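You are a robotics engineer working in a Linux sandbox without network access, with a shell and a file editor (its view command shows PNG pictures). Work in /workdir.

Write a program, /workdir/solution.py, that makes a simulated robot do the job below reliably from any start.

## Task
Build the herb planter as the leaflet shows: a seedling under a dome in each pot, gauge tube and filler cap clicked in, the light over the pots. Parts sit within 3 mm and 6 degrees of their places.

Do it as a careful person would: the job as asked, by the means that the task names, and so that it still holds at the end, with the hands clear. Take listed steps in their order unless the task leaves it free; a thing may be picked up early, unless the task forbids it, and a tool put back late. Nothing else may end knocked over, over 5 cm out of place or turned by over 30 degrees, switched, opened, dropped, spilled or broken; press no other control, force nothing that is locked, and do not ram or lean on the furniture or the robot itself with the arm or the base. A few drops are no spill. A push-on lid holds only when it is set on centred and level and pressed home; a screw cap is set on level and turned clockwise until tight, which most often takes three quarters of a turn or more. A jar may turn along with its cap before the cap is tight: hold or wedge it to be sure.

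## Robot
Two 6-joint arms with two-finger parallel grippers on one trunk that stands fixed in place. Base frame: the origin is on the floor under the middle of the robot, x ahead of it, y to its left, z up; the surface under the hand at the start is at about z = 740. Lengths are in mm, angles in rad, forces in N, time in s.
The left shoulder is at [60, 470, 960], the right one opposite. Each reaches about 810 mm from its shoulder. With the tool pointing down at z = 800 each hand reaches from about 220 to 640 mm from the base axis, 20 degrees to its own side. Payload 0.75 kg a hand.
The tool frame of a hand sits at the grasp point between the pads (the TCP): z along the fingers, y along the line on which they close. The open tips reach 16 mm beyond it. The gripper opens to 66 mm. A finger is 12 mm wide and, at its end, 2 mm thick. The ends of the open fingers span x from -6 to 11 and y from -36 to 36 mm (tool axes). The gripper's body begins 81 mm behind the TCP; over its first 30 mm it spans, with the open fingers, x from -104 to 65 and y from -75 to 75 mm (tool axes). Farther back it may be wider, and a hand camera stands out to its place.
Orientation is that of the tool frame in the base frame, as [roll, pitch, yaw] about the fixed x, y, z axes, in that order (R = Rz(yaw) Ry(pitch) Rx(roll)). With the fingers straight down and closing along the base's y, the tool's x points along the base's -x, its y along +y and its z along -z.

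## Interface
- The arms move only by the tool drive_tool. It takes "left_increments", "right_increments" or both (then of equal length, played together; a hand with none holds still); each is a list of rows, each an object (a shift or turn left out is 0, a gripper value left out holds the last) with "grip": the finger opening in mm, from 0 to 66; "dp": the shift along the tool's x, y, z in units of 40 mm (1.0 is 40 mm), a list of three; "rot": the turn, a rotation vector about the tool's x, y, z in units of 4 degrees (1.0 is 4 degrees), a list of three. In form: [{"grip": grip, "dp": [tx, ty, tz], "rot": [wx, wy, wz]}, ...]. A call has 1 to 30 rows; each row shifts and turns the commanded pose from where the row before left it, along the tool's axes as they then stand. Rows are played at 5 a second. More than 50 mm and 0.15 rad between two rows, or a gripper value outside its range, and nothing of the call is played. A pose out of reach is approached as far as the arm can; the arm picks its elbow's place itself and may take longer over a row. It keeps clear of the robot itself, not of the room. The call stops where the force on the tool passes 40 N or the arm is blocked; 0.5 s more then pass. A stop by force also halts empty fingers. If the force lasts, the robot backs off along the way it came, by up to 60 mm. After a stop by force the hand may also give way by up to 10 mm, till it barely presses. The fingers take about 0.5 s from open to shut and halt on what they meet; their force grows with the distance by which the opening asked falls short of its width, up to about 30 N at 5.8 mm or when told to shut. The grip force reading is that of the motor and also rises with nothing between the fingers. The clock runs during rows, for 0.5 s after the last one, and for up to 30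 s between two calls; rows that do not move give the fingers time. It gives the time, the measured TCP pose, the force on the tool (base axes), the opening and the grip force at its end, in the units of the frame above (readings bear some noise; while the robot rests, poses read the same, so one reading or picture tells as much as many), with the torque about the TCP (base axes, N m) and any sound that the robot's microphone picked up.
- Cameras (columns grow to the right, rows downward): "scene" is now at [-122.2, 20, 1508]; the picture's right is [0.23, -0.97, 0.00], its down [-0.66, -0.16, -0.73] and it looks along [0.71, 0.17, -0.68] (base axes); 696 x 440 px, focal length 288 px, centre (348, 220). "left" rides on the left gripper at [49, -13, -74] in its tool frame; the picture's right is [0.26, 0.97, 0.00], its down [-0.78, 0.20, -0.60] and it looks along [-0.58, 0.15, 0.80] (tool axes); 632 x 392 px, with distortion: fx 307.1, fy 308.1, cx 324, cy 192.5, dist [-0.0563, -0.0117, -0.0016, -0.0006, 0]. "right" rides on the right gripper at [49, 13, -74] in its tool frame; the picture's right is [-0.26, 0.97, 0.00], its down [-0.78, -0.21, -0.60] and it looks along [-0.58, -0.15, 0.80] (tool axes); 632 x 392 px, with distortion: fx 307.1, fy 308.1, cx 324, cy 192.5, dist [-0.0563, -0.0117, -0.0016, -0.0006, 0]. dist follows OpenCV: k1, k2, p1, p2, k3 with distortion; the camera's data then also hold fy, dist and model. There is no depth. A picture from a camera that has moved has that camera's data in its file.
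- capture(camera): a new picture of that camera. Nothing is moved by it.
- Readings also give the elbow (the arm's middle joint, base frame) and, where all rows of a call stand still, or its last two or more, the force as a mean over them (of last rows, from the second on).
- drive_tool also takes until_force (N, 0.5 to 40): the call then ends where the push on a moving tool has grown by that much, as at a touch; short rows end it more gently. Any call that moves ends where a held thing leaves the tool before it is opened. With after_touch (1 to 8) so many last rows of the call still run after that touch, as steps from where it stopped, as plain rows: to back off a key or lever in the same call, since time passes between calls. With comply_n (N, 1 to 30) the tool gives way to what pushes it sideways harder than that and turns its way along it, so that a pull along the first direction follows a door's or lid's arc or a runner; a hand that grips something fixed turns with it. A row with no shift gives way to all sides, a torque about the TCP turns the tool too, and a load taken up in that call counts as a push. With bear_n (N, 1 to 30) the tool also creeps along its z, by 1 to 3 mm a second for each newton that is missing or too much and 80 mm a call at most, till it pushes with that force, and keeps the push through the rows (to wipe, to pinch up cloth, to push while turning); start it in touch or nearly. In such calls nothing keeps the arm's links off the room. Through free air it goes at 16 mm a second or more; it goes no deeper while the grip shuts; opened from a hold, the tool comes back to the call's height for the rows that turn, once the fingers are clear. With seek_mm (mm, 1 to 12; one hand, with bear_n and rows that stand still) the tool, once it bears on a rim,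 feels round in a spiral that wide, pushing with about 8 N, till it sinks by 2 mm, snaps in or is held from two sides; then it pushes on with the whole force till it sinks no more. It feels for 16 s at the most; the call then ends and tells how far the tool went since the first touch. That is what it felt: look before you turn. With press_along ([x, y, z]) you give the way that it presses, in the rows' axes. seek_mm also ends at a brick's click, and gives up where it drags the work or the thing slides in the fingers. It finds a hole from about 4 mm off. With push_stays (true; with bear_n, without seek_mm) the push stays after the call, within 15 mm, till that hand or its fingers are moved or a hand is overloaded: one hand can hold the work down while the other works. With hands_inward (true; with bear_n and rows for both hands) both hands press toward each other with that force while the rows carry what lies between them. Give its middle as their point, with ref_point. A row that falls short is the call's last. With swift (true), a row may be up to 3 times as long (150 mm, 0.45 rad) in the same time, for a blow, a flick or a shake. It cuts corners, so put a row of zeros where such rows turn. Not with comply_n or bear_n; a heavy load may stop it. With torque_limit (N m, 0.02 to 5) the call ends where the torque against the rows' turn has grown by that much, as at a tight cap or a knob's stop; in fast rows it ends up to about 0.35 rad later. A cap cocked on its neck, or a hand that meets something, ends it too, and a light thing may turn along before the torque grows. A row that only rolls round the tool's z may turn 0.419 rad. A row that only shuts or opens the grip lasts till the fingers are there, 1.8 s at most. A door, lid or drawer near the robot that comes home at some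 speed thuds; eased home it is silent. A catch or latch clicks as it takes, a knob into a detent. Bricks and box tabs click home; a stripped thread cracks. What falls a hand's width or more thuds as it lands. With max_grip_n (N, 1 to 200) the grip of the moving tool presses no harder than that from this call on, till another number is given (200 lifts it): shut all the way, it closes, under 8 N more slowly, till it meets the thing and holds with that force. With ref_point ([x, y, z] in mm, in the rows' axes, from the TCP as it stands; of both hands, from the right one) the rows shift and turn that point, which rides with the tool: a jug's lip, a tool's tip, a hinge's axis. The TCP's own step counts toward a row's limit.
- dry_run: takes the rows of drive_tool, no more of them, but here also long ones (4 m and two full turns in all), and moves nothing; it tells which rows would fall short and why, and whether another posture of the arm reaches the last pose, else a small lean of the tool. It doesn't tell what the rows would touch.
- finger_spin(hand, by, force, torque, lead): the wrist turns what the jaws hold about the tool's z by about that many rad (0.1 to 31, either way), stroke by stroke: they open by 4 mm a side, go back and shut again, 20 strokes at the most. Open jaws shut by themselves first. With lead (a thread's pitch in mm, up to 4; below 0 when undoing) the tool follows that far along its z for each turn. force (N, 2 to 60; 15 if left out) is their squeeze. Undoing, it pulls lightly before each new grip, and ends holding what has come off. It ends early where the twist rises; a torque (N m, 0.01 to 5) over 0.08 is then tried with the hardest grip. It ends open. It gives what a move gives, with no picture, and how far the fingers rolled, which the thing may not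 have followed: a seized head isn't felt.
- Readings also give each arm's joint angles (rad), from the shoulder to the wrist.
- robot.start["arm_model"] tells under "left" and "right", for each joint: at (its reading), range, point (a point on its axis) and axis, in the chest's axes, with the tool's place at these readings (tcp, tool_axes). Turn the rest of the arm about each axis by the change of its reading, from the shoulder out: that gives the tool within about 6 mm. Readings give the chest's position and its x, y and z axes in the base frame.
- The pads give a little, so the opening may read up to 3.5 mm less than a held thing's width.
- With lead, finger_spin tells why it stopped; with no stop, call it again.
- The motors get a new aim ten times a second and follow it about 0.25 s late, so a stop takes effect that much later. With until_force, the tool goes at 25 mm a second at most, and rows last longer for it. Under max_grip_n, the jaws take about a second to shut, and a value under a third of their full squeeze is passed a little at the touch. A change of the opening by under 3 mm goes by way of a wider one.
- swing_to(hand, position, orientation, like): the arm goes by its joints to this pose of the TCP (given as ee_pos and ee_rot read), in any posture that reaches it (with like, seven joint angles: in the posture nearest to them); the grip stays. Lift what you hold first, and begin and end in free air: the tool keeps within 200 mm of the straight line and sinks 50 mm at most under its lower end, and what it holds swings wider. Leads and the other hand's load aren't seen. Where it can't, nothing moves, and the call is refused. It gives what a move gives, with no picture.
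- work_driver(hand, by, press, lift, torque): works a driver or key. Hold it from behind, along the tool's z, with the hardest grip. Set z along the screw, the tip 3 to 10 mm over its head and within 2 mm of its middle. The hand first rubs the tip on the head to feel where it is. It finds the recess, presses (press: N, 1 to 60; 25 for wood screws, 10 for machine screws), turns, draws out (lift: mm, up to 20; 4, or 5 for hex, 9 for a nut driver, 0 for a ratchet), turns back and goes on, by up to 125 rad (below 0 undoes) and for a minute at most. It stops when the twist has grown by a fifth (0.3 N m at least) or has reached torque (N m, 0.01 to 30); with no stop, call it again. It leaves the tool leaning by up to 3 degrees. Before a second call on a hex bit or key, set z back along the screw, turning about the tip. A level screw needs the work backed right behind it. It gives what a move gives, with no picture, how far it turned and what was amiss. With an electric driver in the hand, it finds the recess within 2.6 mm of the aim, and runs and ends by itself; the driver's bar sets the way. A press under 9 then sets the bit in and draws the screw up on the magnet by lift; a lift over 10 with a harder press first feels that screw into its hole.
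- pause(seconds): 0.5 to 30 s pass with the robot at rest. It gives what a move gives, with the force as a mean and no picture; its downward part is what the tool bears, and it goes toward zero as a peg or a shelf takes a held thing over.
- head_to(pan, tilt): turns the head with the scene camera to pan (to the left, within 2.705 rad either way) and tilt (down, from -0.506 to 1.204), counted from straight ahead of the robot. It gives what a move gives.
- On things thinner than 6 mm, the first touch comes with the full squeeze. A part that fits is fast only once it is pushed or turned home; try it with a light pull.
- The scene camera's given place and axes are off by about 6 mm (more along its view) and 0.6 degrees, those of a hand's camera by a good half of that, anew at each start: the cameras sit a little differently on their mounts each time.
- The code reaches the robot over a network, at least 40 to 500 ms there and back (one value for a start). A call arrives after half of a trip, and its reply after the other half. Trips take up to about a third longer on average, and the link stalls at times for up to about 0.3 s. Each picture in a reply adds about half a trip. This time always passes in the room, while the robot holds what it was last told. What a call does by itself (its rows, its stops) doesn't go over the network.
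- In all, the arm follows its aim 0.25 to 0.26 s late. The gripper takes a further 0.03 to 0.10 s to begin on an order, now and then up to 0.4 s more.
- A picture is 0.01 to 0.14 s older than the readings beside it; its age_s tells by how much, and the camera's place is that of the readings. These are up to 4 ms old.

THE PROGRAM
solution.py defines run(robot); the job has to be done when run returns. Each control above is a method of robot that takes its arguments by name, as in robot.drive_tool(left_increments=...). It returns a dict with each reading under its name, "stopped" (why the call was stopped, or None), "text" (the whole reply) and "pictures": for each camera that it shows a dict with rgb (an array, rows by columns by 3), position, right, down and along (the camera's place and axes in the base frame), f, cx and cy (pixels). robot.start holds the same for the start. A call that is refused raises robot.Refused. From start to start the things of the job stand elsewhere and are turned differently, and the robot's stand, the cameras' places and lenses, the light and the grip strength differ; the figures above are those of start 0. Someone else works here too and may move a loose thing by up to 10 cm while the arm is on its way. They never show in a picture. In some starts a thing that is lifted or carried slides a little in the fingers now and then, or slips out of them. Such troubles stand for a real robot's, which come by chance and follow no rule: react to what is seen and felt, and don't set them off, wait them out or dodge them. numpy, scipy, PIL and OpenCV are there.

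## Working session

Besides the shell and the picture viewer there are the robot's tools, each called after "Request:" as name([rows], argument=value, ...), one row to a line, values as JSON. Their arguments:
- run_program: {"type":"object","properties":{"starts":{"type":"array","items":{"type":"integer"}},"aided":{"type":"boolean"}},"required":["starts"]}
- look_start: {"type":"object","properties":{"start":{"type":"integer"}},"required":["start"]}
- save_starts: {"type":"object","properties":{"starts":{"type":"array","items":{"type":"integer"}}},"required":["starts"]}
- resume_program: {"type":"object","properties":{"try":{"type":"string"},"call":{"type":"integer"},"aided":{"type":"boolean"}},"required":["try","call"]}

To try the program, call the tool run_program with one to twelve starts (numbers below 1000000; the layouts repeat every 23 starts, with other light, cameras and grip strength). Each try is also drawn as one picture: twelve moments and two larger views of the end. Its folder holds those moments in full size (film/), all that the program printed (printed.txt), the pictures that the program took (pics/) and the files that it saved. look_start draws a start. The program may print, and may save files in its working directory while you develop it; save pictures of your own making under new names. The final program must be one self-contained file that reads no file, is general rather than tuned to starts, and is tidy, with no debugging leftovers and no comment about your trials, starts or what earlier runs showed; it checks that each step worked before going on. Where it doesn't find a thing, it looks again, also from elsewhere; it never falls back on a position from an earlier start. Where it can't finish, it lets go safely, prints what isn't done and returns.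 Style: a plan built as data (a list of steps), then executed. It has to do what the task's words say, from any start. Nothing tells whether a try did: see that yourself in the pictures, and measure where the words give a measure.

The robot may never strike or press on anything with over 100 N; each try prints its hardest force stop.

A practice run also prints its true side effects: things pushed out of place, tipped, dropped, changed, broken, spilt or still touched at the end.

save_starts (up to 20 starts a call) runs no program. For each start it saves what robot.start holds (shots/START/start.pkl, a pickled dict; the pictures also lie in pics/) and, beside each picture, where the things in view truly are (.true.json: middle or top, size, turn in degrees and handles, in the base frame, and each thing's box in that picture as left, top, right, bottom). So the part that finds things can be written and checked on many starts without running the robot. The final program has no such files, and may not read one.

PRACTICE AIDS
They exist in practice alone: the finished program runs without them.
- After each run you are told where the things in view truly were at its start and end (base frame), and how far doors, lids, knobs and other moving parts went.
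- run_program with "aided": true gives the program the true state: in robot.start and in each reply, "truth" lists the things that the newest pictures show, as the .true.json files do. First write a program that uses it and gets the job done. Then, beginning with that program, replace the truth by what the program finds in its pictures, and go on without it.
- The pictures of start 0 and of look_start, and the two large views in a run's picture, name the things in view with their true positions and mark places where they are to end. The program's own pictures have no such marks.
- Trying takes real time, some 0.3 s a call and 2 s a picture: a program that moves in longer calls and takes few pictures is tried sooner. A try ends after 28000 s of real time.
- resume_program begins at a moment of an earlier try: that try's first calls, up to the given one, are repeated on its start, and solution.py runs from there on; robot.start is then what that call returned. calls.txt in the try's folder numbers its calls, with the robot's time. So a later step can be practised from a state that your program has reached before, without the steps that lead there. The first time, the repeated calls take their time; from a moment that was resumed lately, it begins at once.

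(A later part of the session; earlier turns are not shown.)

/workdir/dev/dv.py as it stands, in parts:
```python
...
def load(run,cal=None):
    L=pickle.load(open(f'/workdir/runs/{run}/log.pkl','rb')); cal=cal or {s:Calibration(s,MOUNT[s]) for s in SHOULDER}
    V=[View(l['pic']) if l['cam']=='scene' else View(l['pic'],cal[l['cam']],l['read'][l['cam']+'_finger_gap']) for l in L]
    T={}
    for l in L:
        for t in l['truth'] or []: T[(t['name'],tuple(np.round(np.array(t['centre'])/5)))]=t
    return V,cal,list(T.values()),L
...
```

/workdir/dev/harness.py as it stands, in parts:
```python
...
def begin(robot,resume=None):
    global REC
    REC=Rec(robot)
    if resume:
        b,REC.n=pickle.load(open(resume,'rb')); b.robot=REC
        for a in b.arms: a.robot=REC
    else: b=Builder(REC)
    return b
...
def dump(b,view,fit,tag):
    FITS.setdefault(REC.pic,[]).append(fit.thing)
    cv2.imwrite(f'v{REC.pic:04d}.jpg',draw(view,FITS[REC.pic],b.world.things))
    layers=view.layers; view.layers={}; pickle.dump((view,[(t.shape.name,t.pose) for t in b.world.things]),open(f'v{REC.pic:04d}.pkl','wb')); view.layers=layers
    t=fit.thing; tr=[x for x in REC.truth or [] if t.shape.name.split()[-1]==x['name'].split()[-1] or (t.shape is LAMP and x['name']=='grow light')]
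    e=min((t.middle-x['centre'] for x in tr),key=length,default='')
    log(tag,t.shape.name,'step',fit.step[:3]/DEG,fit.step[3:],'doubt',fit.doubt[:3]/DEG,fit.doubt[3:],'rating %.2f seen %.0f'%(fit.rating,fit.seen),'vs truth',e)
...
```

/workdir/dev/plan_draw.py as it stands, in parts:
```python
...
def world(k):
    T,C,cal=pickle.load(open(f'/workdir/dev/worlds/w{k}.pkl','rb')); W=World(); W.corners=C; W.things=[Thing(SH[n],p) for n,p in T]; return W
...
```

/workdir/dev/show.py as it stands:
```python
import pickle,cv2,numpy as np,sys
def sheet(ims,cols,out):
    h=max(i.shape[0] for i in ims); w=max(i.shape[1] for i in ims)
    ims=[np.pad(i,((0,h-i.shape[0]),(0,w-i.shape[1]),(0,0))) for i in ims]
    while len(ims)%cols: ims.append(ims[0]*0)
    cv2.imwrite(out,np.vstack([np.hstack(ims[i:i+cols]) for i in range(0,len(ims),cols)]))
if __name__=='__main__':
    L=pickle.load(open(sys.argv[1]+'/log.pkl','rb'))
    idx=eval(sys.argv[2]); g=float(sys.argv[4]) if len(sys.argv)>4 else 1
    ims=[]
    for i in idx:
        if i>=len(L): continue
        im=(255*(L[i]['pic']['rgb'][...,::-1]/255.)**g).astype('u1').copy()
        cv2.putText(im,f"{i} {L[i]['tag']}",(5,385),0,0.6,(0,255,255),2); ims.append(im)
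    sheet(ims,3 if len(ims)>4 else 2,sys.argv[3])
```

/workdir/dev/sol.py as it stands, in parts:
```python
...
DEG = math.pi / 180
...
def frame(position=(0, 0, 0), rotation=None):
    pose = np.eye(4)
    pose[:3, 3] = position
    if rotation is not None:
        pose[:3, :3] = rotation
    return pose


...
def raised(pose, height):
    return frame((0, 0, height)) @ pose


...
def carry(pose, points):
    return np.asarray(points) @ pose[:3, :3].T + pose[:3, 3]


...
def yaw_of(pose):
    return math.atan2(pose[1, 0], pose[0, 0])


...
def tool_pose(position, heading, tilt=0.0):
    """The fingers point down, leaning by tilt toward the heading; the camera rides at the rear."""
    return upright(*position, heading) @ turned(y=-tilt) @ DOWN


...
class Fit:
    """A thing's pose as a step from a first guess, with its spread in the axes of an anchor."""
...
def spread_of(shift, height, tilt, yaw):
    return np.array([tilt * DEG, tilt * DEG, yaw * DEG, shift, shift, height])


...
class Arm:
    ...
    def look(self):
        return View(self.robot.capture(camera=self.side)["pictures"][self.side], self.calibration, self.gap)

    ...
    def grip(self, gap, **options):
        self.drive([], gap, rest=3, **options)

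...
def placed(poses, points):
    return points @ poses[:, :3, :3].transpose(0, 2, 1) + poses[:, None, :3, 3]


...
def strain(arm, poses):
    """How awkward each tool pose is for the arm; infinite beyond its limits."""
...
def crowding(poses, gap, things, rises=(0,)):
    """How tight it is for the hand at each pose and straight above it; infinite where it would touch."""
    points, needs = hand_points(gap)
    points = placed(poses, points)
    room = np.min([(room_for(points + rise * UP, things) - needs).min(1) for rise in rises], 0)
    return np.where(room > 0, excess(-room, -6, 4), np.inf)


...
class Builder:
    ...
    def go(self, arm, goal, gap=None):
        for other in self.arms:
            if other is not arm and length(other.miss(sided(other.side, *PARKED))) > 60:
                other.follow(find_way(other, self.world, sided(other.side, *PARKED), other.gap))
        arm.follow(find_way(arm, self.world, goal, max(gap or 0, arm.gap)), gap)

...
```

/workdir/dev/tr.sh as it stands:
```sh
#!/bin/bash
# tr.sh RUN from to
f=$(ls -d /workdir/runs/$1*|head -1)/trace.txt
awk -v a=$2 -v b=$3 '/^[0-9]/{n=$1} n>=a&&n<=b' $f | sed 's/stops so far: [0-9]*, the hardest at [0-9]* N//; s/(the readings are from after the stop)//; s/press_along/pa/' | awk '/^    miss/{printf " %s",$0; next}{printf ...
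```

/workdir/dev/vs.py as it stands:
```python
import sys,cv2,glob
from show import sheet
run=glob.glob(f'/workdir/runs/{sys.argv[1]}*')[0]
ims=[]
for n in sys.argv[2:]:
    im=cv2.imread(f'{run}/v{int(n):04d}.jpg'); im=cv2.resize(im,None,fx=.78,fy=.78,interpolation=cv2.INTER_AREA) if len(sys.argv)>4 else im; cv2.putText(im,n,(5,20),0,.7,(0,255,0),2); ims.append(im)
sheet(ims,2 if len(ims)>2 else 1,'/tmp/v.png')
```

View /workdir/start0/pics/000_scene.png

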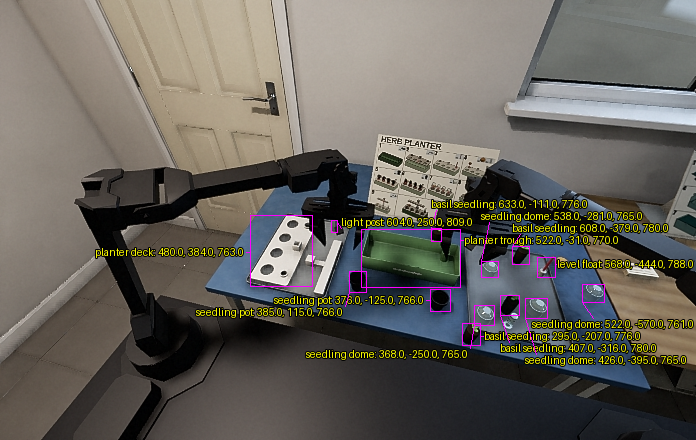

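```bash
cd /workdir/dev; ./tr.sh 018 84 220 260
```

```text
85 capture right
 refit trough step [ 0. 0. -1.1] [0.9 1.5 0. ] doubt [0.1 0.1 0.1] [0.3 0.2 0.5] rating 1.11 seen 262 vs truth [ 1.3 -1.7 -0.5]
 route 2.2 left tilt 16 q [0.26, 0.74, 1.44, 0.07, 1.24, -2.92] [0.86, 0.94, 0.88, 0.02, 1.04, -0.06]
86 166s r 22 [ 173.7 -555.4 1019.2] F [ 2.7 -1.7 1.8] gap 19.4 0.0 
87 170s l 18 [353.5 532.5 924.5] F [-5.3 -0.8 0. ] gap 66.1 0.0 
88 174s l 18 [471.6 337.3 841.9] F [-5. 1.6 1.7] gap 66.1 0.0 
89 capture left
 refit deck step [ 0. 0. -0.] [ 0.2 -0.3 0. ] doubt [0.1 0.1 0.1] [0.1 0.1 0.3] rating 1.02 seen 280 vs truth [ 1.2 -2. 3.6]
90 177s l 9 [479.9 341.4 822.3] F [-7.7 1.5 -0.2] gap 41.0 0.1 
91 179s l 5 [481.2 342.7 813.2] F [-2.5 0.2 1.6] gap 41.0 0.1 miss [ 0.5 -1.6 1.7] [-0.4 -0.1 -0. ]
92 180s l 4 [481.2 346.4 803. ] F [-3.1 1.5 2.4] gap 41.0 0.0 miss [ 0.4 2.1 -0.6] [ 0.3 0.4 -0.1]
93 capture left
 refit deck step [ 0. 0. -0.2] [ 0.7 -0.2 0. ] doubt [0.1 0.1 0.1] [0.2 0.1 0.2] rating 0.91 seen 284 vs truth [ 1.9 -2.1 3.6]
94 182s l 3 [484. 345.1 799.6] F [-0.6 0.7 2.2] gap 41.0 0.0 miss [2.7 1.1 1. ] [ 0. -0.7 0.3]
95 184s l 6 [480. 343.8 782.4] F [-2.1 1.1 2.7] gap 41.0 0.0 miss [-1.3 -0.2 0.4] [0. 0.3 0.2]
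96 185s l 3 [481.5 343.3 778.3] F [-0.5 -0.3 1.7] gap 41.0 0.0 miss [ 0.2 -0.6 0.3] [-0.2 -0.1 -0. ]
97 187s l 3 {'max_grip_n': 200} [481.4 343.5 778.1] F [-1. 1.1 3.9] gap 25.5 30.3 
98 189s l 8 [475. 345.6 801.1] F [ 0.6 0.1 -5.4] gap 25.5 29.9 miss [ -6.5 1.8 -17.1] [ 0.4 2.1 -0.3]
99 191s l 5 [480.9 343.3 818.4] F [ 2.1 -0.1 -5. ] gap 25.5 30.1 miss [-0.6 -0.5 0.2] [ 0.1 -0. -0.1]
100 capture left
 load deck step [-0.3 0.6 -0.1] [-1.1 0.3 0.4] doubt [0.2 0.1 0.1] [0.1 0.1 0.2] rating 0.88 seen 228 vs truth [ 1.8 -1.8 4. ]
101 196s l 19 [491.4 158.9 931.2] F [-8.2 6.9 -3.8] gap 25.5 30.3 
102 201s l 19 [387.4 -66.3 895.3] F [1.1 0.3 0.7] gap 25.5 29.8 
103 capture left
 load deck step [-0.2 0.4 0.3] [-0. 0.3 -1. ] doubt [0.1 0.1 0.1] [0.1 0.1 0.2] rating 0.86 seen 226 vs truth [ 0.3 -1.6 4. ]
 refit trough step [ 0. 0. -0.2] [-1.4 0.9 0. ] doubt [0.1 0.1 0.2] [1.3 0.9 0.9] rating 0.98 seen 76 vs truth [-0. -0.8 -0.5]
104 204s l 8 [464.2 -5. 858. ] F [-4.3 6.3 -0.9] gap 25.5 30.4 
105 206s l 5 [462.6 -5.9 849.3] F [ 1.3 -1.1 0.9] gap 25.5 29.9 miss [ 1.8 -1.3 4.2] [-0.1 -0.2 0.2]
106 capture left
 load deck step [ 0. 0. -0.] [ 0.1 0.1 -0.1] doubt [0.1 0.1 0.1] [0.1 0.1 0.2] rating 0.87 seen 226 vs truth [ 1. -0.9 4.8]
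 CHECKPOINT deck hover 106
107 208s l 5 [460.5 -4.3 840.4] F [ 1.9 -1.3 0.1] gap 25.5 29.7 miss [-0.1 0.6 1. ] [-0.1 -0.1 -0.2]
108 209s l 3 [460.2 -4. 838.7] F [-2.1 3.1 0.8] gap 25.5 29.8 miss [-0.4 0.9 -0. ] [-0.1 0. 0.1]
109 210s l 3 [459.4 -3.3 834.5] F [-8.2 9.8 -1.7] gap 25.5 30.0 miss [-1.3 1.5 -3.5] [0.4 0.5 0. ]
110 212s l 3 [461.5 -5.4 836.5] F [ 0.1 -1.9 -0.1] gap 25.5 29.2 miss [ 0.9 -0.5 -0.9] [ 0.1 -0. 0. ]
111 213s l 3 [461.4 -5.4 836.3] F [ 0.7 -1.9 -0.7] gap 25.5 29.5 miss [ 0.8 -0.5 -0.4] [ 0.2 -0.1 0. ]
112 216s l 10 {'bear_n': 3, 'pa': [0.3, 0.01, 0.96]} [462. -6.9 828.8] F [-1.1 0.4 7.9] gap 25.5 30.5 
 pressed 3 [ 1.5 -1.9 4.9]
113 capture left
 load deck step [-0.1 0.5 0.1] [-0.1 -0. 0.1] doubt [0.1 0.1 0.1] [0.1 0.1 0.2] rating 0.89 seen 226 vs truth [ 0.5 -0.8 3.7]
114 221s l 20 {'bear_n': 8, 'pa': [0.3, 0.01, 0.95]} [462. -6.9 828.8] F [-3.3 3.6 8.1] gap 25.5 30.3 
 pressed [ 1.5 -1.9 4.9]
115 capture left
 load deck step [-0. 0.1 0. ] [ 0. 0. -0.1] doubt [0.1 0.1 0.1] [0.1 0.1 0.2] rating 0.88 seen 226 vs truth [ 0.5 -0.7 3.7]
116 223s l 3 [461.9 -6.9 828.7] F [0.6 0.4 7.4] gap 25.5 29.8 
117 224s l 3 [461.8 -7. 827. ] F [ 1.9 -3.1 2.3] gap 35.3 0.2 
118 227s l 9 [458.5 -3. 859.6] F [ 0.8 -2. -3.4] gap 35.3 0.1 
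119 228s l 0 {'position': [458.5, -3.0, 874.6], 'orientation': [3.1, 0.27, 2.17]} [456.4 -0.2 863.6] F [-4.3 5.3 -0.2] gap 35.3 0.0 
 swing lag [ -2.1 2.8 -11. ] [ 0.4 11.8 10.9 -2.3 -0.8 0.8]
120 230s l 9 [359.8 84.9 978.9] F [ 5.5 -7. 0.2] gap 35.3 0.1 
121 capture left
 refit deck step [0. 0. 0.2] [ 0.3 -0.8 0. ] doubt [0.1 0.1 0.1] [0.3 0.3 0.5] rating 1.03 seen 289 vs truth [ 0.3 -1.3 2. ]
 rel [ 0. -0. 0.2 0.8 -0.3 -0. ]
 CHECKPOINT deck 121
 route 1.0 right tilt 16 q [0.05, 0.53, 1.63, -0.02, 0.71, 0.07] [0.67, 0.83, 1.05, -0.01, 0.99, 0.01]
122 236s l 20 [ 164.1 565.4 1021.1] F [1.6 2.4 1.4] gap 35.3 0.0 
123 239s r 15 [ 552.1 -439.3 895.8] F [-7.7 -0.3 -1.3] gap 19.4 0.0 
124 capture right
 refit float step [0. 0. 0.] [-0.7 -0.3 0. ] doubt [0.1 0.1 0. ] [0.5 0.2 0.9] rating 1.07 seen 50 vs truth [-0.9 -1.5 -0.1]
125 241s r 6 [ 562.7 -443.5 854.6] F [ 9.5 0. -1.9] gap 21.3 0.1 
126 243s r 4 [ 566.2 -445.7 862.7] F [ 7.4 -0.7 -3.2] gap 21.3 0.0 miss [-0.3 -1. -0.3] [-0.2 0.3 -0.2]
127 244s r 4 [ 568.1 -445.6 861.3] F [ 5.5 0.1 -0.2] gap 21.3 0.1 miss [ 1.6 -0.9 6.4] [-0.3 -0.8 -0.2]
128 capture right
 refit float step [0. 0. 0.] [-0.7 0.3 0. ] doubt [0.1 0.1 0. ] [0.4 0.1 0.7] rating 1.04 seen 71 vs truth [-1.7 -1.2 -0.1]
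129 246s r 5 [ 567.1 -444.2 857.8] F [-1.7 -0.4 1.8] gap 21.3 0.2 miss [1.3 0.2 7.9] [ 0.1 -1.1 0.2]
130 248s r 7 [ 565.3 -444.6 837.1] F [-2. 0.1 1.9] gap 21.3 0.1 miss [-0.6 -0.1 0.4] [ 0.1 0.1 -0.2]
131 249s r 3 [ 567. -444.4 833.8] F [-1.6 -0.3 2. ] gap 21.3 0.1 miss [1.1 0.1 1.1] [ 0.1 -0.2 0.2]
132 251s r 3 {'max_grip_n': 200} [ 566.9 -444.4 833.5] F [-0.1 -1.1 4.4] gap 4.6 29.6 
133 253s r 7 [ 560.8 -445. 855.5] F [ 1.7 0. -4. ] gap 4.6 29.4 miss [ -6. -0.8 -18.1] [-0.2 2.1 -0. ]
134 254s r 5 [ 566.5 -444.1 873. ] F [ 1. -0.3 -4.3] gap 4.6 30.4 miss [-0.3 0.1 -0.4] [ 0. 0.1 -0.2]
135 capture right
 load float step [ 0.1 -1.4 -0. ] [ 1.4 -0. 0.3] doubt [0.3 1.1 1. ] [1.2 0.2 1.2] rating 0.93 seen 70 vs truth [-1.3 -1.7 -1.3]
136 260s r 19 [492.9 -89.5 928.8] F [2.5 0.6 2.3] gap 4.6 30.1 
137 capture right
 load float step [ 0.4 -2.3 0. ] [2. 0.2 1.4] doubt [0.3 0.7 1. ] [0.9 0.2 1.4] rating 0.98 seen 71 vs truth [-0.9 -2.5 -1.7]
 refit deck step [ 0. 0. -0.1] [-0.3 0.4 0. ] doubt [0.1 0.1 0.1] [0.2 0.2 0.3] rating 0.95 seen 234 vs truth [ 0.1 -0.9 2. ]
138 262s r 6 [534.6 -93. 922.9] F [-11.1 -8.7 -2.7] gap 4.6 29.8 
139 264s r 4 [535.9 -93.7 915.6] F [-3.4 -2.4 1.2] gap 4.6 30.4 miss [1.2 0.7 2.6] [ 0.3 -0.4 0.1]
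140 capture right
 load float step [-0. 0.1 0. ] [ 0.1 0. -0. ] doubt [0.3 0.6 1. ] [0.8 0.2 1.2] rating 1.02 seen 71 vs truth [-0.2 -2.2 -2. ]
 CHECKPOINT float hover 140
141 266s r 4 [534.9 -94.5 909.5] F [-2.5 -1. 0.9] gap 4.6 30.0 miss [ 0.1 -0.1 1.2] [0.1 0. 0.1]
142 268s r 10 {'bear_n': 3, 'pa': [0.21, -0.0, 0.98]} [535.3 -94.6 883.7] F [1.2 1.6 3.1] gap 4.6 30.4 
 pressed 3 [ 0.4 -0.1 47.7]
143 capture right
 load float step [-0.1 0.7 -0. ] [-0.6 -0. -0.1] doubt [0.4 1.4 1. ] [1.4 0.3 1.4] rating 0.97 seen 57 vs truth [-1. -2.3 -1.7]
144 273s r 20 {'bear_n': 3, 'pa': [0.22, -0.0, 0.98]} [535.6 -94.9 836. ] F [0.9 0.1 8.3] gap 4.6 29.9 
 pressed [ 0.5 -0.2 -0. ]
145 capture right
 load float step [ 0.4 -0.2 -0.1] [-0. -0.1 -0. ] doubt [0.8 3.3 1. ] [1.6 0.3 2. ] rating 0.77 seen 12 vs truth [-1.1 -3.1 -1.5]
146 275s r 3 [535.4 -95. 836. ] F [-0.2 -0.9 5.6] gap 4.6 30.3 
147 277s r 3 [535.7 -94.9 836.1] F [4.8 3.3 0.2] gap 15.6 0.1 
148 279s r 9 [531.6 -97. 866.6] F [ 1. 2.1 -3.4] gap 15.6 0.1 
149 280s r 0 {'position': [531.6, -97.0, 881.6], 'orientation': [3.13, 0.15, -2.46]} [529.4 -99.2 872.9] F [-9.2 -7. -0.7] gap 15.6 0.2 
 swing lag [-2.2 -2.2 -8.7] [-0.6 13.1 1.8 -0.1 8.1 -2.5]
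150 282s r 5 [ 504.1 -110.9 847.1] F [11.7 9.3 -2.3] gap 15.6 0.1 
151 capture right
 refit float step [0. 0. 0.] [ 1.2 -0.1 0. ] doubt [0.1 0.1 0. ] [1. 0.5 1. ] rating 0.78 seen 27 vs truth [ 0.9 -1.3 -1.7]
 rel [-0. -0. 0. 0.9 -0.8 0. ]
 CHECKPOINT float 151
 route 2.6 right tilt 24 q [-0.03, 0.81, 1.41, -0.32, 0.56, 0.66] [1.04, 0.93, 0.93, -0.07, 0.88, 0.15]
152 287s r 16 [ 619.6 -509.5 829. ] F [ 0.5 -0.4 2.7] gap 15.6 0.0 
153 capture right
 refit filler cap step [0. 0. 0.] [-0.2 -0.3 0. ] doubt [0.1 0.1 0. ] [0.2 0.2 0.7] rating 1.02 seen 59 vs truth 
154 289s r 7 [ 621.8 -520.4 775.9] F [ 6.2 -0.7 -4.5] gap 50.5 0.1 
155 291s r 6 [ 628.3 -520.5 785.6] F [ 4.8 -2. -3.9] gap 50.5 0.0 miss [-2. -0.4 -3. ] [-0.1 0.4 0.1]
156 292s r 4 [ 630.5 -518.3 787. ] F [-0.4 0.2 -0.5] gap 50.5 0.0 miss [0.2 1.9 6.5] [-0.1 -0.2 0. ]
157 capture right
 refit filler cap step [ 0. 0. -0.] [-0.3 0.3 0. ] doubt [0.1 0.1 0. ] [0.2 0.2 0.3] rating 0.98 seen 90 vs truth 
158 294s r 5 [ 635. -518.2 787.8] F [-4.5 0.2 2. ] gap 50.5 0.0 miss [ 5. 1.8 12.3] [-0. -1.6 0.2]
159 297s r 7 [ 630.4 -521.8 766.4] F [-3.8 0.6 2.4] gap 50.5 0.1 miss [ 0.4 -1.8 0.1] [-0.3 -0.1 -0. ]
160 298s r 3 [ 629.5 -521.5 762.2] F [-4.2 0.2 2.5] gap 50.5 0.1 miss [-0.6 -1.5 -0.1] [-0.2 0.2 -0.2]
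161 299s r 3 {'max_grip_n': 200} [ 629.8 -521.4 762.2] F [-7. -0.3 2.8] gap 32.3 30.6 
162 301s r 7 [ 625. -521.4 783.4] F [ 3.3 -1. -4.8] gap 32.3 30.0 miss [ -4.7 -0.3 -18.8] [ 0. 1.6 -0.3]
163 303s r 5 [ 629.7 -519.8 803.2] F [ 7.1 0.8 -4.7] gap 32.3 30.4 miss [0. 1.3 1.1] [0.2 0.1 0.5]
164 capture right
 load filler cap step [ 0.3 -0.8 -0. ] [ 0.2 -0.1 0.8] doubt [0.7 0.4 1. ] [0.2 0.2 0.5] rating 0.81 seen 64 vs truth 
165 308s r 18 [ 609.9 -205. 898.1] F [-8.7 -3.3 -0.5] gap 32.3 30.5 
166 312s r 18 [396.5 80.8 862.6] F [0.3 1.5 3.8] gap 32.3 30.1 
167 capture right
 load filler cap step [ 0.2 -0. -0. ] [-0.2 -0.1 0.4] doubt [0.7 0.4 1. ] [0.2 0.2 0.5] rating 0.76 seen 64 vs truth 
 refit deck step [0. 0. 0.1] [-0.2 -1. 0. ] doubt [0.1 0.1 0.1] [0.2 0.1 0.2] rating 0.83 seen 245 vs truth [-0.2 -1.9 2. ]
168 315s r 5 [394.9 79.8 853.8] F [1.8 3.2 2.6] gap 32.3 30.3 
169 316s r 5 [393.7 75.2 840.6] F [-4.5 -7.1 0.1] gap 32.3 29.8 miss [-0.9 -1.4 -1.6] [-0.4 0.3 -0. ]
170 capture right
 load filler cap step [ 0.3 -0.2 -0.1] [ 0.2 0. -0.3] doubt [0.7 0.5 1. ] [0.2 0.2 0.5] rating 0.81 seen 63 vs truth 
 CHECKPOINT filler cap hover 170
171 318s r 3 [394.5 75.9 836.9] F [-4.4 -6.9 1.5] gap 32.3 30.0 miss [-0.3 -0.9 -0.1] [-0.3 0.3 -0. ]
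172 319s r 3 [395.6 77.6 837.6] F [1.2 1.8 1.7] gap 32.3 30.0 miss [0.8 0.8 1.3] [ 0.2 -0.1 -0. ]
173 321s r 3 [395.6 77.6 836.7] F [2.8 3.4 1.3] gap 32.3 30.4 miss [0.8 0.8 1.1] [ 0.3 -0.2 -0. ]
174 322s r 3 [395.3 76.8 835.4] F [-4.9 -9.1 0.3] gap 32.3 29.8 miss [ 0.5 -0. 0.5] [0. 0. 0.1]
175 324s r 10 {'bear_n': 3, 'pa': [0.38, -0.01, 0.92]} [396.6 77.9 827.7] F [-2.1 -3.7 7.1] gap 32.3 30.0 
 pressed 3 [1.7 1.1 4.7]
176 capture right
 load filler cap step [-0.7 0. 0.1] [ 0.1 0.1 -0.4] doubt [0.7 0.4 1. ] [0.2 0.1 0.4] rating 0.98 seen 64 vs truth 
177 330s r 20 {'bear_n': 20, 'pa': [0.39, -0.0, 0.92]} [402.9 82.8 827.2] F [-2. -2.8 21.2] gap 32.7 30.2 heard: snap
 pressed [7.9 6. 4.4]
178 capture right
 load filler cap step [-0.3 6.6 0.1] [-0.8 -0.2 -0. ] doubt [0.7 0.4 0.9] [0.2 0.2 0.5] rating 0.87 seen 64 vs truth 
179 332s r 3 [403. 83. 827.2] F [ -7.1 -12. 18.8] gap 32.7 30.3 
180 333s r 3 [401.4 81.9 821.1] F [-0.3 -0.5 18.4] gap 45.2 2.2 
181 335s r 9 [393.4 72.3 831. ] F [ 7.3 11.2 -2.1] gap 44.5 0.3 
182 336s r 0 {'position': [393.4, 72.3, 846.0], 'orientation': [-3.14, 0.37, -2.21]} [389.9 67.4 828.5] F [-3.5 -5.4 -1.2] gap 44.5 0.1 
 swing lag [ -3.5 -4.9 -17.5] [ 0.3 15.1 24.1 1.5 -11.3 0.8]
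183 338s r 6 [369.9 48.4 858.7] F [ 7.6 11.9 -2.8] gap 44.5 0.0 
184 capture right
 refit filler cap step [0. 0. 0.] [2.4 2.1 0. ] doubt [0.1 0.1 0. ] [0.5 0.5 0.7] rating 0.86 seen 64 vs truth 
 rel [-0. -0. 0. 3.1 -0.7 0. ]
 CHECKPOINT filler cap 184
 route 1.0 right tilt 16 q [0.63, 0.27, 2.26, -0.5, 0.56, 1.57] [0.67, 0.8, 1.03, -0.01, 1.04, 0.01]
185 342s r 16 [ 346.7 -306.2 858.2] F [ 5.7 3. -1.9] gap 44.5 0.0 
186 capture right
 refit gauge tube step [0. 0. 0.] [-0.4 0.2 0. ] doubt [0.1 0.1 0. ] [0.3 0.3 0.8] rating 1.19 seen 154 vs truth 
187 345s r 6 [ 357.8 -318. 842.2] F [0.5 0.6 3. ] gap 32.7 0.0 
188 346s r 4 [ 359.1 -316.4 833.5] F [0.5 0.5 2.2] gap 32.7 0.0 miss [ 0.2 0.5 -0.1] [ 0. -0.1 -0.1]
189 348s r 4 [ 359.4 -317.3 825.8] F [1. 0.1 3.7] gap 32.7 0.1 miss [ 0.4 -0.2 0.1] [-0.1 -0.3 0. ]
190 capture right
 refit gauge tube step [ 0. 0. -0.] [-0.4 0.1 0. ] doubt [0.1 0.1 0. ] [0.2 0.2 0.5] rating 1.02 seen 192 vs truth 
191 350s r 4 [ 357.8 -317.4 820.3] F [ 0.3 -0.5 2.2] gap 32.7 0.0 miss [-0.9 -0.4 -0.5] [-0.4 0.2 -0.2]
192 351s r 6 [ 360.2 -315.8 802.7] F [0. 0.6 3.6] gap 32.7 0.1 miss [1.3 1.4 1. ] [-0. 0. 0.4]
193 353s r 4 [ 359.3 -317.5 797.5] F [0.6 0.9 2.4] gap 32.7 0.0 miss [ 0.2 -0.2 -0.2] [-0. -0.2 -0.1]
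194 354s r 3 {'max_grip_n': 200} [ 359. -317.7 797.2] F [1. 1.4 6.1] gap 14.8 29.8 
195 356s r 7 [ 353.2 -321.9 828.5] F [ 0.3 -0.2 -4.9] gap 14.8 30.4 miss [-5.2 -4.7 -8.5] [-0.9 1.1 -0.1]
196 358s r 4 [ 358.2 -317.6 836.7] F [ 0.5 0.2 -3.9] gap 14.8 30.3 miss [-0.1 -0.4 -0.2] [-0.2 0.2 0. ]
197 capture right
 load gauge tube step [-0.1 2.1 0. ] [-1.3 -0.3 0.3] doubt [0.4 0.4 1. ] [0.3 0.2 0.5] rating 1.08 seen 138 vs truth 
198 363s r 21 [530.6 -97.2 908.4] F [0.8 1.1 2. ] gap 14.8 30.1 
199 capture right
 load gauge tube step [-0. 0.3 0. ] [-0.1 -0.1 0.3] doubt [0.4 0.4 1. ] [0.3 0.2 0.5] rating 1.08 seen 137 vs truth 
 refit deck step [ 0. 0. -0.4] [1.3 1.4 0. ] doubt [0.1 0.1 0.2] [0.3 0.3 0.5] rating 0.87 seen 142 vs truth [ 1.1 -0.5 2. ]
200 366s r 5 [531.6 -96.9 903.4] F [-0.1 0.2 2.1] gap 14.8 29.7 
201 367s r 4 [531.6 -97.5 894.2] F [-4.5 -3.9 -0.4] gap 14.8 29.9 miss [ 0.7 0. -2.5] [-0.3 0. -0. ]
202 capture right
 load gauge tube step [-0.1 0.2 0. ] [ 0. -0. -0.1] doubt [0.4 0.4 1. ] [0.3 0.2 0.5] rating 1.18 seen 137 vs truth 
 CHECKPOINT gauge tube hover 202
203 369s r 3 [531.3 -97.4 890.3] F [1.7 1.5 2.5] gap 14.8 29.5 miss [ 0.3 0.1 -0.3] [-0.1 0.1 0. ]
204 371s r 6 [531.3 -97. 875.3] F [0.4 1.7 1.8] gap 14.8 30.0 miss [0.2 0.6 3.1] [ 0.2 -0.2 0. ]
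205 372s r 4 [531.7 -96.8 869.9] F [0.3 0.5 2.2] gap 14.8 29.9 miss [0.6 0.8 0.7] [ 0.2 -0.2 0. ]
206 374s r 3 [529.7 -98.2 865.7] F [-3.4 -3.3 0.8] gap 14.8 29.7 miss [-1.4 -0.6 -2.8] [-0.1 0.2 0.1]
207 375s r 3 [529.5 -98.6 866.9] F [-8.2 -6.7 -0.6] gap 14.8 30.1 miss [-1.6 -1. -1. ] [-0.3 0.4 0.1]
208 376s r 3 [531. -97.2 867.4] F [-3.9 -3.3 2. ] gap 14.8 30.1 miss [-0.1 0.4 0.3] [ 0. -0. 0.]
209 379s r 10 {'bear_n': 3, 'pa': [0.31, 0.01, 0.95]} [533.6 -95.3 863.5] F [1. 0.1 3.7] gap 14.8 29.5 
 pressed 3 [2.4 2.3 8. ]
210 capture right
 load gauge tube step [-0.1 -0.2 0. ] [-0.1 -0.1 0.2] doubt [0.4 0.4 1. ] [0.3 0.2 0.5] rating 1.11 seen 139 vs truth 
211 397s r 5 {'bear_n': 20, 'pa': [0.33, 0.01, 0.94], 'seek_mm': 4} [531.9 -97.3 861.5] F [-9.2 -9.3 10.5] gap 14.8 29.3 the right tool went since the first touch: [-1.7, -2.0, -1.9]
 seek [0.7 0.4 6. ]
212 401s r 20 {'bear_n': 20, 'pa': [0.33, 0.01, 0.94]} [538.8 -92.2 861.3] F [-2.1 -3.4 22.2] gap 14.8 29.6 
 pressed [7.5 5.5 6. ]
213 capture right
 load gauge tube step [ 0.3 -1.1 -0. ] [ 0. -0. -1.5] doubt [0.4 0.4 1. ] [0.3 0.2 0.5] rating 1.14 seen 129 vs truth 
214 403s r 3 [538.9 -92.1 861.2] F [-1.9 -4.2 20.7] gap 14.8 29.6 
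215 404s r 3 [527.7 -91.9 835.4] F [ 0.2 -0.3 1.8] gap 27.0 0.2 
216 406s r 7 [513.3 -93.3 846.7] F [ 4.4 4.6 -3.1] gap 27.0 0.1 
217 407s r 0 {'position': [513.3, -93.3, 861.7], 'orientation': [-3.13, 0.27, -2.47]} [510.1 -96.5 848.7] F [-3.6 -3.3 -1.2] gap 27.0 0.1 
 swing lag [ -3.2 -3.2 -13. ] [-0.3 17.7 7.4 -1.3 3. 0.5]
218 409s r 6 [ 490.1 -121.4 887.7] F [ 8.3 6.9 -0.9] gap 27.0 0.1 
219 capture right
 refit gauge tube step [0. 0. 0.] [6. 4.4 0. ] doubt [0.1 0.1 0. ] [0.6 0.4 0.6] rating 1.00 seen 141 vs truth 
 rel [-0. -0. 0. 7.5 -0.2 0. ]
 CHECKPOINT gauge tube 219
```

```bash
cd /workdir/runs/018_start0; ls; ls film; ls pics | tail -5; cat printed.txt | tail; cat /workdir/shots/0/pics/*scene*.true.json | head -c 1500
```

```text
calls.txt
cp_deck.pkl
cp_deck_hover.pkl
cp_filler_cap.pkl
cp_filler_cap_hover.pkl
cp_float.pkl
cp_float_hover.pkl
cp_gauge_tube.pkl
cp_gauge_tube_hover.pkl
film
film.png
pics
printed.txt
solution.py
trace.txt
v0085.jpg
v0085.pkl
v0089.jpg
v0089.pkl
v0093.jpg
v0093.pkl
v0100.jpg
v0100.pkl
v0103.jpg
v0103.pkl
v0106.jpg
v0106.pkl
v0113.jpg
v0113.pkl
v0115.jpg
v0115.pkl
v0121.jpg
v0121.pkl
v0124.jpg
v0124.pkl
v0128.jpg
v0128.pkl
v0135.jpg
v0135.pkl
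v0137.jpg
v0137.pkl
v0140.jpg
v0140.pkl
v0143.jpg
v0143.pkl
v0145.jpg
v0145.pkl
v0151.jpg
v0151.pkl
v0153.jpg
v0153.pkl
v0157.jpg
v0157.pkl
v0164.jpg
v0164.pkl
v0167.jpg
v0167.pkl
v0170.jpg
v0170.pkl
v0176.jpg
v0176.pkl
v0178.jpg
v0178.pkl
v0184.jpg
v0184.pkl
v0186.jpg
v0186.pkl
v0190.jpg
v0190.pkl
v0197.jpg
v0197.pkl
v0199.jpg
v0199.pkl
v0202.jpg
v0202.pkl
v0210.jpg
v0210.pkl
v0213.jpg
v0213.pkl
v0219.jpg
v0219.pkl
00_78s.png
01_99s.png
02_111s.png
03_131s.png
04_149s.png
05_177s.png
06_201s.png
07_235s.png
08_262s.png
09_308s.png
10_342s.png
11_409s.png
250_right.png
254_right.json
254_right.png
260_right.json
260_right.png
checkpoint deck hover 106
checkpoint deck 121
checkpoint float hover 140
checkpoint float 151
checkpoint filler cap hover 170
checkpoint filler cap 184
checkpoint gauge tube hover 202
checkpoint gauge tube 219
{"time_s": 0.0, "things": [{"name": "planter trough", "centre": [522.0, -31.0, 770.0], "size": [300.0, 128.0, 60.0], "yaw": -91.0, "tilt": 0, "foot_top_z": [740.0, 800.0], "box": [361, 229, 460, 287]}, {"name": "planter deck", "centre": [480.0, 384.0, 763.0], "size": [300.0, 128.0, 38.0], "yaw": 180.0, "tilt": 0, "foot_top_z": [744.0, 782.0], "box": [250, 215, 312, 286]}, {"name": "seedling pot", "centre": [376.0, -125.0, 766.0], "size": [49.0, 49.0, 53.0], "yaw": -120.0, "tilt": 0, "foot_top_z": [740.0, 793.0], "box": [430, 289, 450, 311]}, {"name": "basil seedling", "centre": [608.0, -379.0, 780.0], "size": [32.0, 32.0, 71.0], "yaw": -98.0, "tilt": 0, "foot_top_z": [744.0, 815.0], "box": [512, 246, 529, 264]}, {"name": "seedling dome", "centre": [538.0, -281.0, 765.0], "size": [42.0, 42.0, 43.0], "yaw": -110.0, "tilt": 0, "foot_top_z": [744.0, 787.0], "box": [481, 261, 498, 277]}, {"name": "seedling pot", "centre": [752.0, -350.0, 766.0], "size":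 [49.0, 49.0, 53.0], "yaw": -96.0, "tilt": 0, "foot_top_z": [740.0, 793.0]}, {"name": "basil seedling", "centre": [295.0, -207.0, 776.0], "size": [32.0, 32.0, 71.0], "yaw": -163.0, "tilt": 0, "foot_top_z": [740.0, 811.0], "box": [462, 323, 480, 345]}, {"name": "seedling dome", "centre": [522.0, -570.0, 761.0], "size": [42.0, 42.0, 43.0], "yaw": 11.0, "tilt": 0, "foot_top_z": [740.0, 783.0], "box": [582, 284, 604, 302]}, {"name": "seedling pot", "centre": [385.0, 115.0, 766.0], "size": [49.0, 49.0, 53.0], "yaw": 65.0, "tilt": 0, "foo
```

View /workdir/runs/018_start0/film.png

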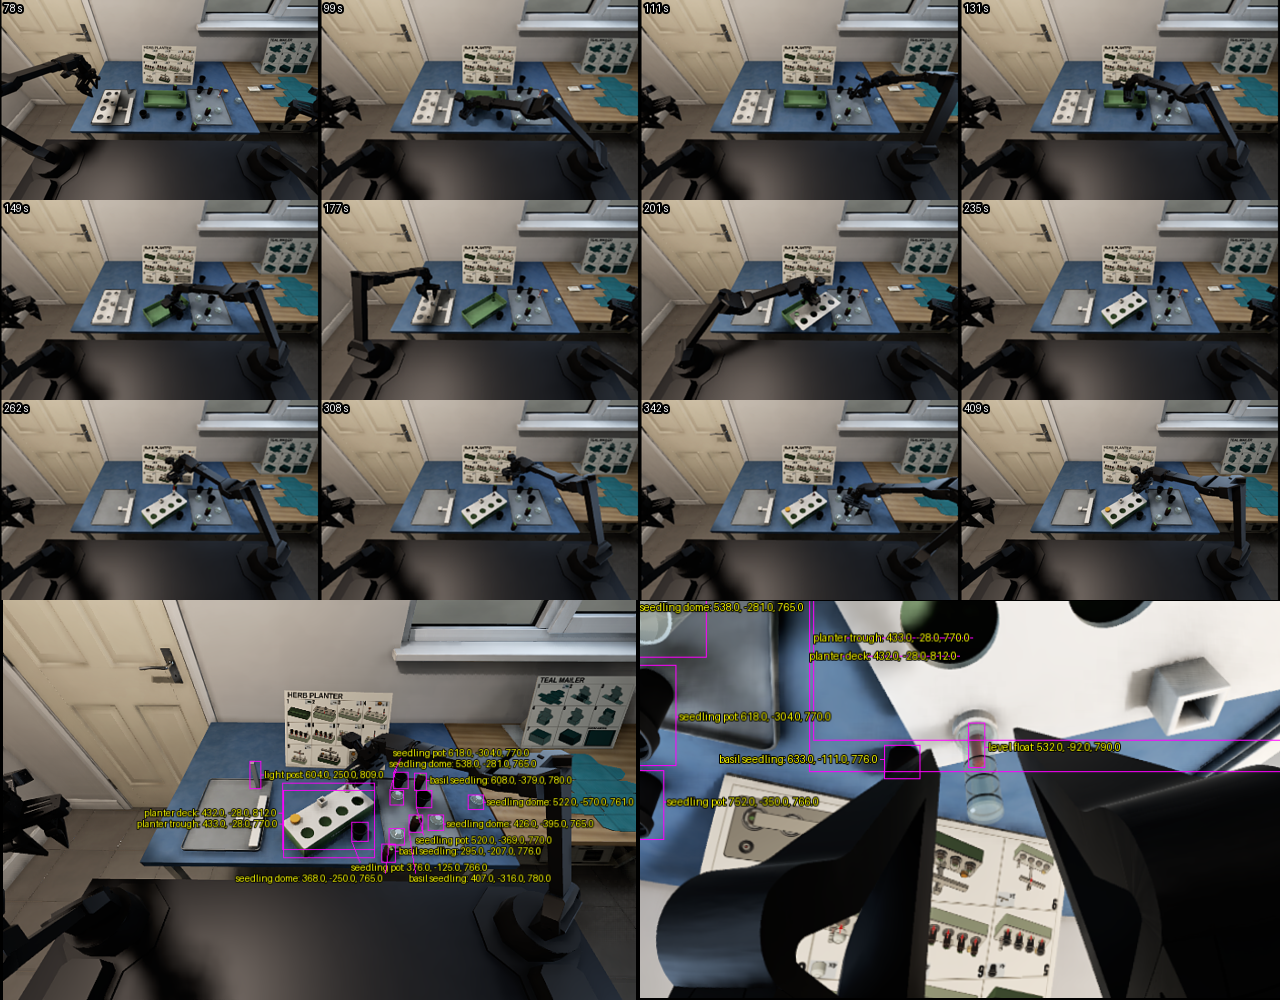

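```bash
cd /workdir/dev; python vs.py 018 113 121 184 219
```

```text
(no output)
```

View /tmp/v.png

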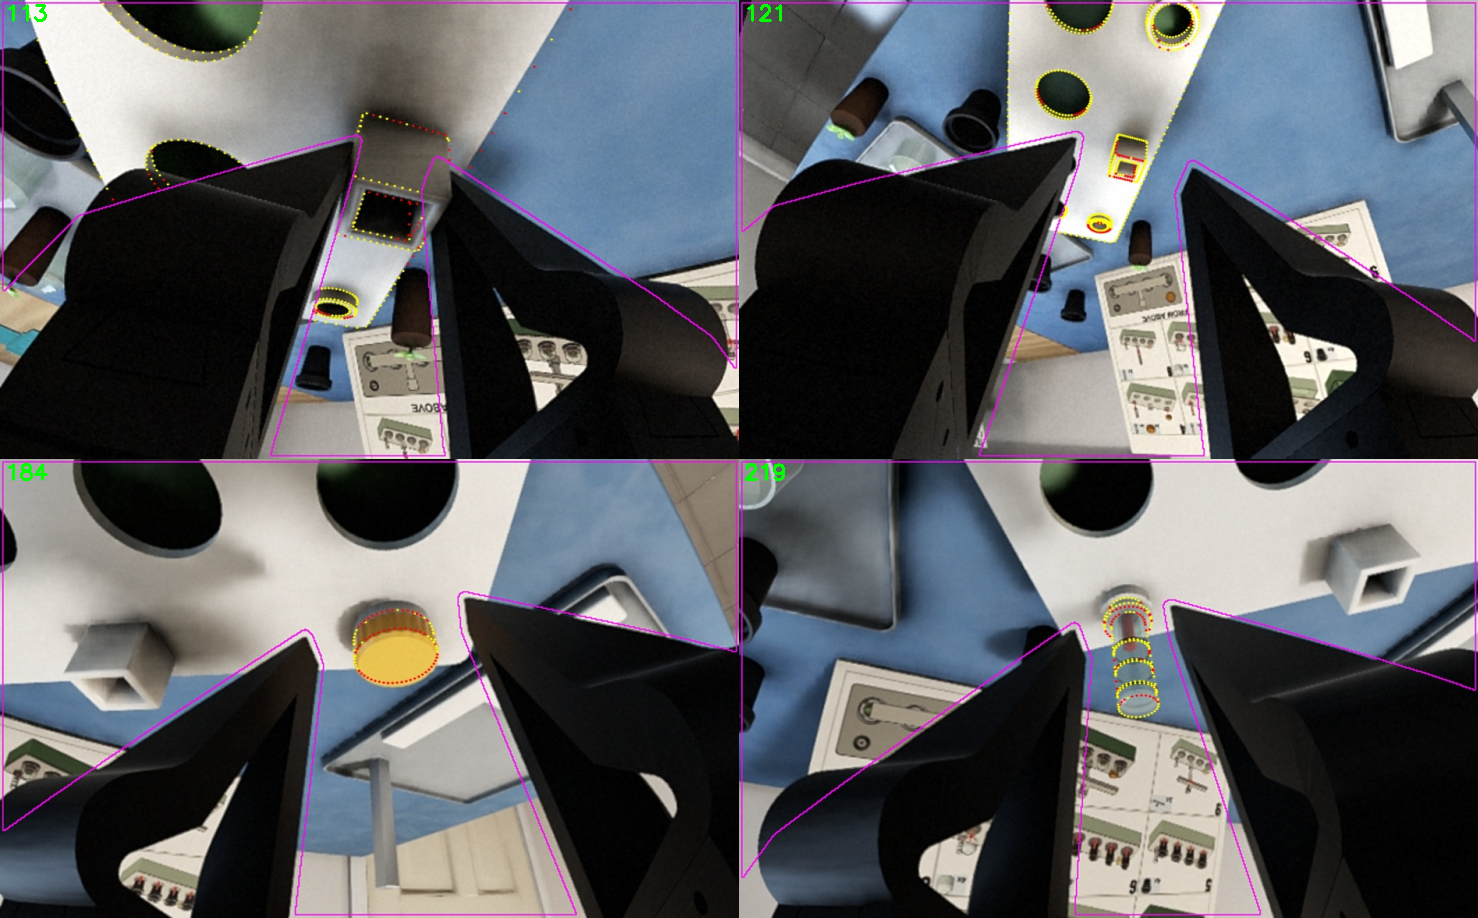

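```bash
cd /workdir; cat > solution.py <<'EOF'
import sys; sys.path.insert(0,'/workdir/dev')
from harness import *
import harness
from exp import *
def run(robot):
    b=begin(robot,'/workdir/runs/018_start0/cp_gauge_tube.pkl')
    R=harness.REC
    arm=b.arms[0]; deck=b.placed['deck']
    arm.grip(66)
    def shot(pt,heading,tilt,dist):
        mount=arm.calibration.mount
        pose=tool_pose(carry(deck.pose,pt),heading*DEG,tilt*DEG)@frame(-carry(mount,np.array([0,-0.35,0.94])*dist))
        print('strain',strain(arm,pose),'crowd',crowding(pose[None],66,b.world.things),pose[:3,3])
        if not strain(arm,pose)<np.inf or not crowding(raised(pose[None],-8),66,b.world.things)[0]<np.inf: return
        b.go(arm,pose); v=arm.look()
        f=Fit(deck,spread_of(1,1,1,1)); dump(b,v,f,'x')
        for t in R.truth:
            if any(k in t['name'] for k in ('deck','trough','float','cap','tube')): print(R.n,t['name'],t['centre'],t['foot_top_z'],t['yaw'],t['tilt'])
    print(yaw_of(deck.pose)/DEG)
    shot((112,38,20),50,35,170)
    shot((112,38,20),20,25,150)
    shot((60,-64,10),45,45,200)
    shot((-112,38,20),70,40,170)
    shot((-112,38,20),50,30,130)
    shot((-100,-64,10),70,45,200)
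EOF
```

```text
(no output)
```

Request:
resume_program(try="018_start0", call=219, aided=true)

```text
start 0: the program ran to its end; ended at 422 s after 9 calls; force stops 0; side effects: none; picture: runs/019_start0/film.png
truly, at the start (base frame, mm): planter trough middle [522.0, -31.0, 770.0], turned -91.0 degrees; planter deck middle [480.0, 384.0, 763.0], turned 180.0 degrees; seedling pot middle [376.0, -125.0, 766.0], turned -120.0 degrees; basil seedling middle [608.0, -379.0, 780.0], turned -98.0 degrees; seedling dome middle [538.0, -281.0, 765.0], turned -110.0 degrees; seedling pot middle [752.0, -350.0, 766.0], turned -96.0 degrees; basil seedling middle [295.0, -207.0, 776.0], turned -163.0 degrees; seedling dome middle [522.0, -570.0, 761.0], turned 11.0 degrees; seedling pot middle [385.0, 115.0, 766.0], turned 65.0 degrees; basil seedling middle [407.0, -316.0, 780.0], turned 133.0 degrees; seedling dome middle [368.0, -250.0, 765.0], turned -9.0 degrees; seedling pot middle [618.0, -304.0, 770.0], turned 21.0 degrees; basil seedling middle [633.0, -111.0, 776.0], turned -130.0 degrees; seedling dome middle [426.0, -395.0, 765.0], turned -2.0 degrees; level float middle [568.0, -444.0, 788.0], turned -91.0 degrees; light post middle [604.0, 250.0, 809.0], turned -90.0 degrees
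truly, at the end (base frame, mm): planter trough middle [433.0, -28.0, 770.0], turned -52.0 degrees; planter deck middle [432.0, -28.0, 812.0], turned -51.0 degrees; seedling pot middle [376.0, -125.0, 766.0], turned -120.0 degrees; basil seedling middle [608.0, -379.0, 780.0], turned -98.0 degrees; seedling pot middle [752.0, -350.0, 766.0], turned -96.0 degrees; basil seedling middle [295.0, -207.0, 776.0], turned -163.0 degrees; basil seedling middle [407.0, -316.0, 780.0], turned 133.0 degrees; seedling dome middle [368.0, -250.0, 765.0], turned -9.0 degrees; seedling pot middle [618.0, -304.0, 770.0], turned 21.0 degrees; basil seedling middle [633.0, -111.0, 776.0], turned -130.0 degrees; light post middle [604.0, 250.0, 809.0], turned -90.0 degrees; grow light middle [437.0, 250.0, 757.0], turned 0.0 degrees; filler cap middle [392.0, 83.0, 815.0], turned 132.0 degrees; parts tray middle [480.0, 326.0, 746.0], turned -90.0 degrees; parts tray middle [489.0, -343.0, 746.0], turned -91.0 degrees; herb planter leaflet middle [814.0, -60.0, 873.0], turned -93.0 degrees
-52.47409555316174
strain 0.21038511333591903 crowd [0.] [ 499.9 -129.5  885.9]
222 planter trough [433.0, -28.0, 770.0] [740.0, 800.0] -52.0 0
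222 planter deck [432.0, -28.0, 812.0] [793.0, 831.0] -51.0 0
222 level float [532.0, -92.0, 790.0] [746.0, 834.0] -52.0 0
strain 0.0 crowd [0.] [ 512.8 -101.3  877.7]
224 planter trough [433.0, -28.0, 770.0] [740.0, 800.0] -52.0 0
224 planter deck [432.0, -28.0, 812.0] [793.0, 831.0] -51.0 0
224 level float [532.0, -92.0, 790.0] [746.0, 834.0] -52.0 0
strain inf crowd [0.] [ 355.6 -173.2  881.8]
strain 0.5094799277603234 crowd [0.] [374.9  33.4 880.5]
226 planter trough [433.0, -28.0, 770.0] [740.0, 800.0] -52.0 0
226 planter deck [432.0, -28.0, 812.0] [793.0, 831.0] -51.0 0
226 level float [532.0, -92.0, 790.0] [746.0, 834.0] -52.0 0
strain 0.0 crowd [0.] [388.5  73.3 860.7]
228 planter trough [433.0, -28.0, 770.0] [740.0, 800.0] -52.0 0
228 planter deck [432.0, -28.0, 812.0] [793.0, 831.0] -51.0 0
228 level float [532.0, -92.0, 790.0] [746.0, 834.0] -52.0 0
strain inf crowd [0.] [288.2 -67.7 881. ]
```

```bash
cd /workdir/dev; cat > /tmp/a.py <<'EOF'
import sys; sys.path.insert(0,'/workdir/dev')
from harness import *
from show import sheet
ims=[]
for n in (222,224,226,228):
    v,th=pickle.load(open(f'/workdir/runs/019_start0/v{n:04d}.pkl','rb'))
    im=cv2.resize(v.rgb[0:260,170:480,::-1],None,fx=2.4,fy=2.4,interpolation=cv2.INTER_CUBIC); ims.append(im)
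sheet(ims,2,'/tmp/v.png')
EOF
python /tmp/a.py
```

```text
(no output)
```

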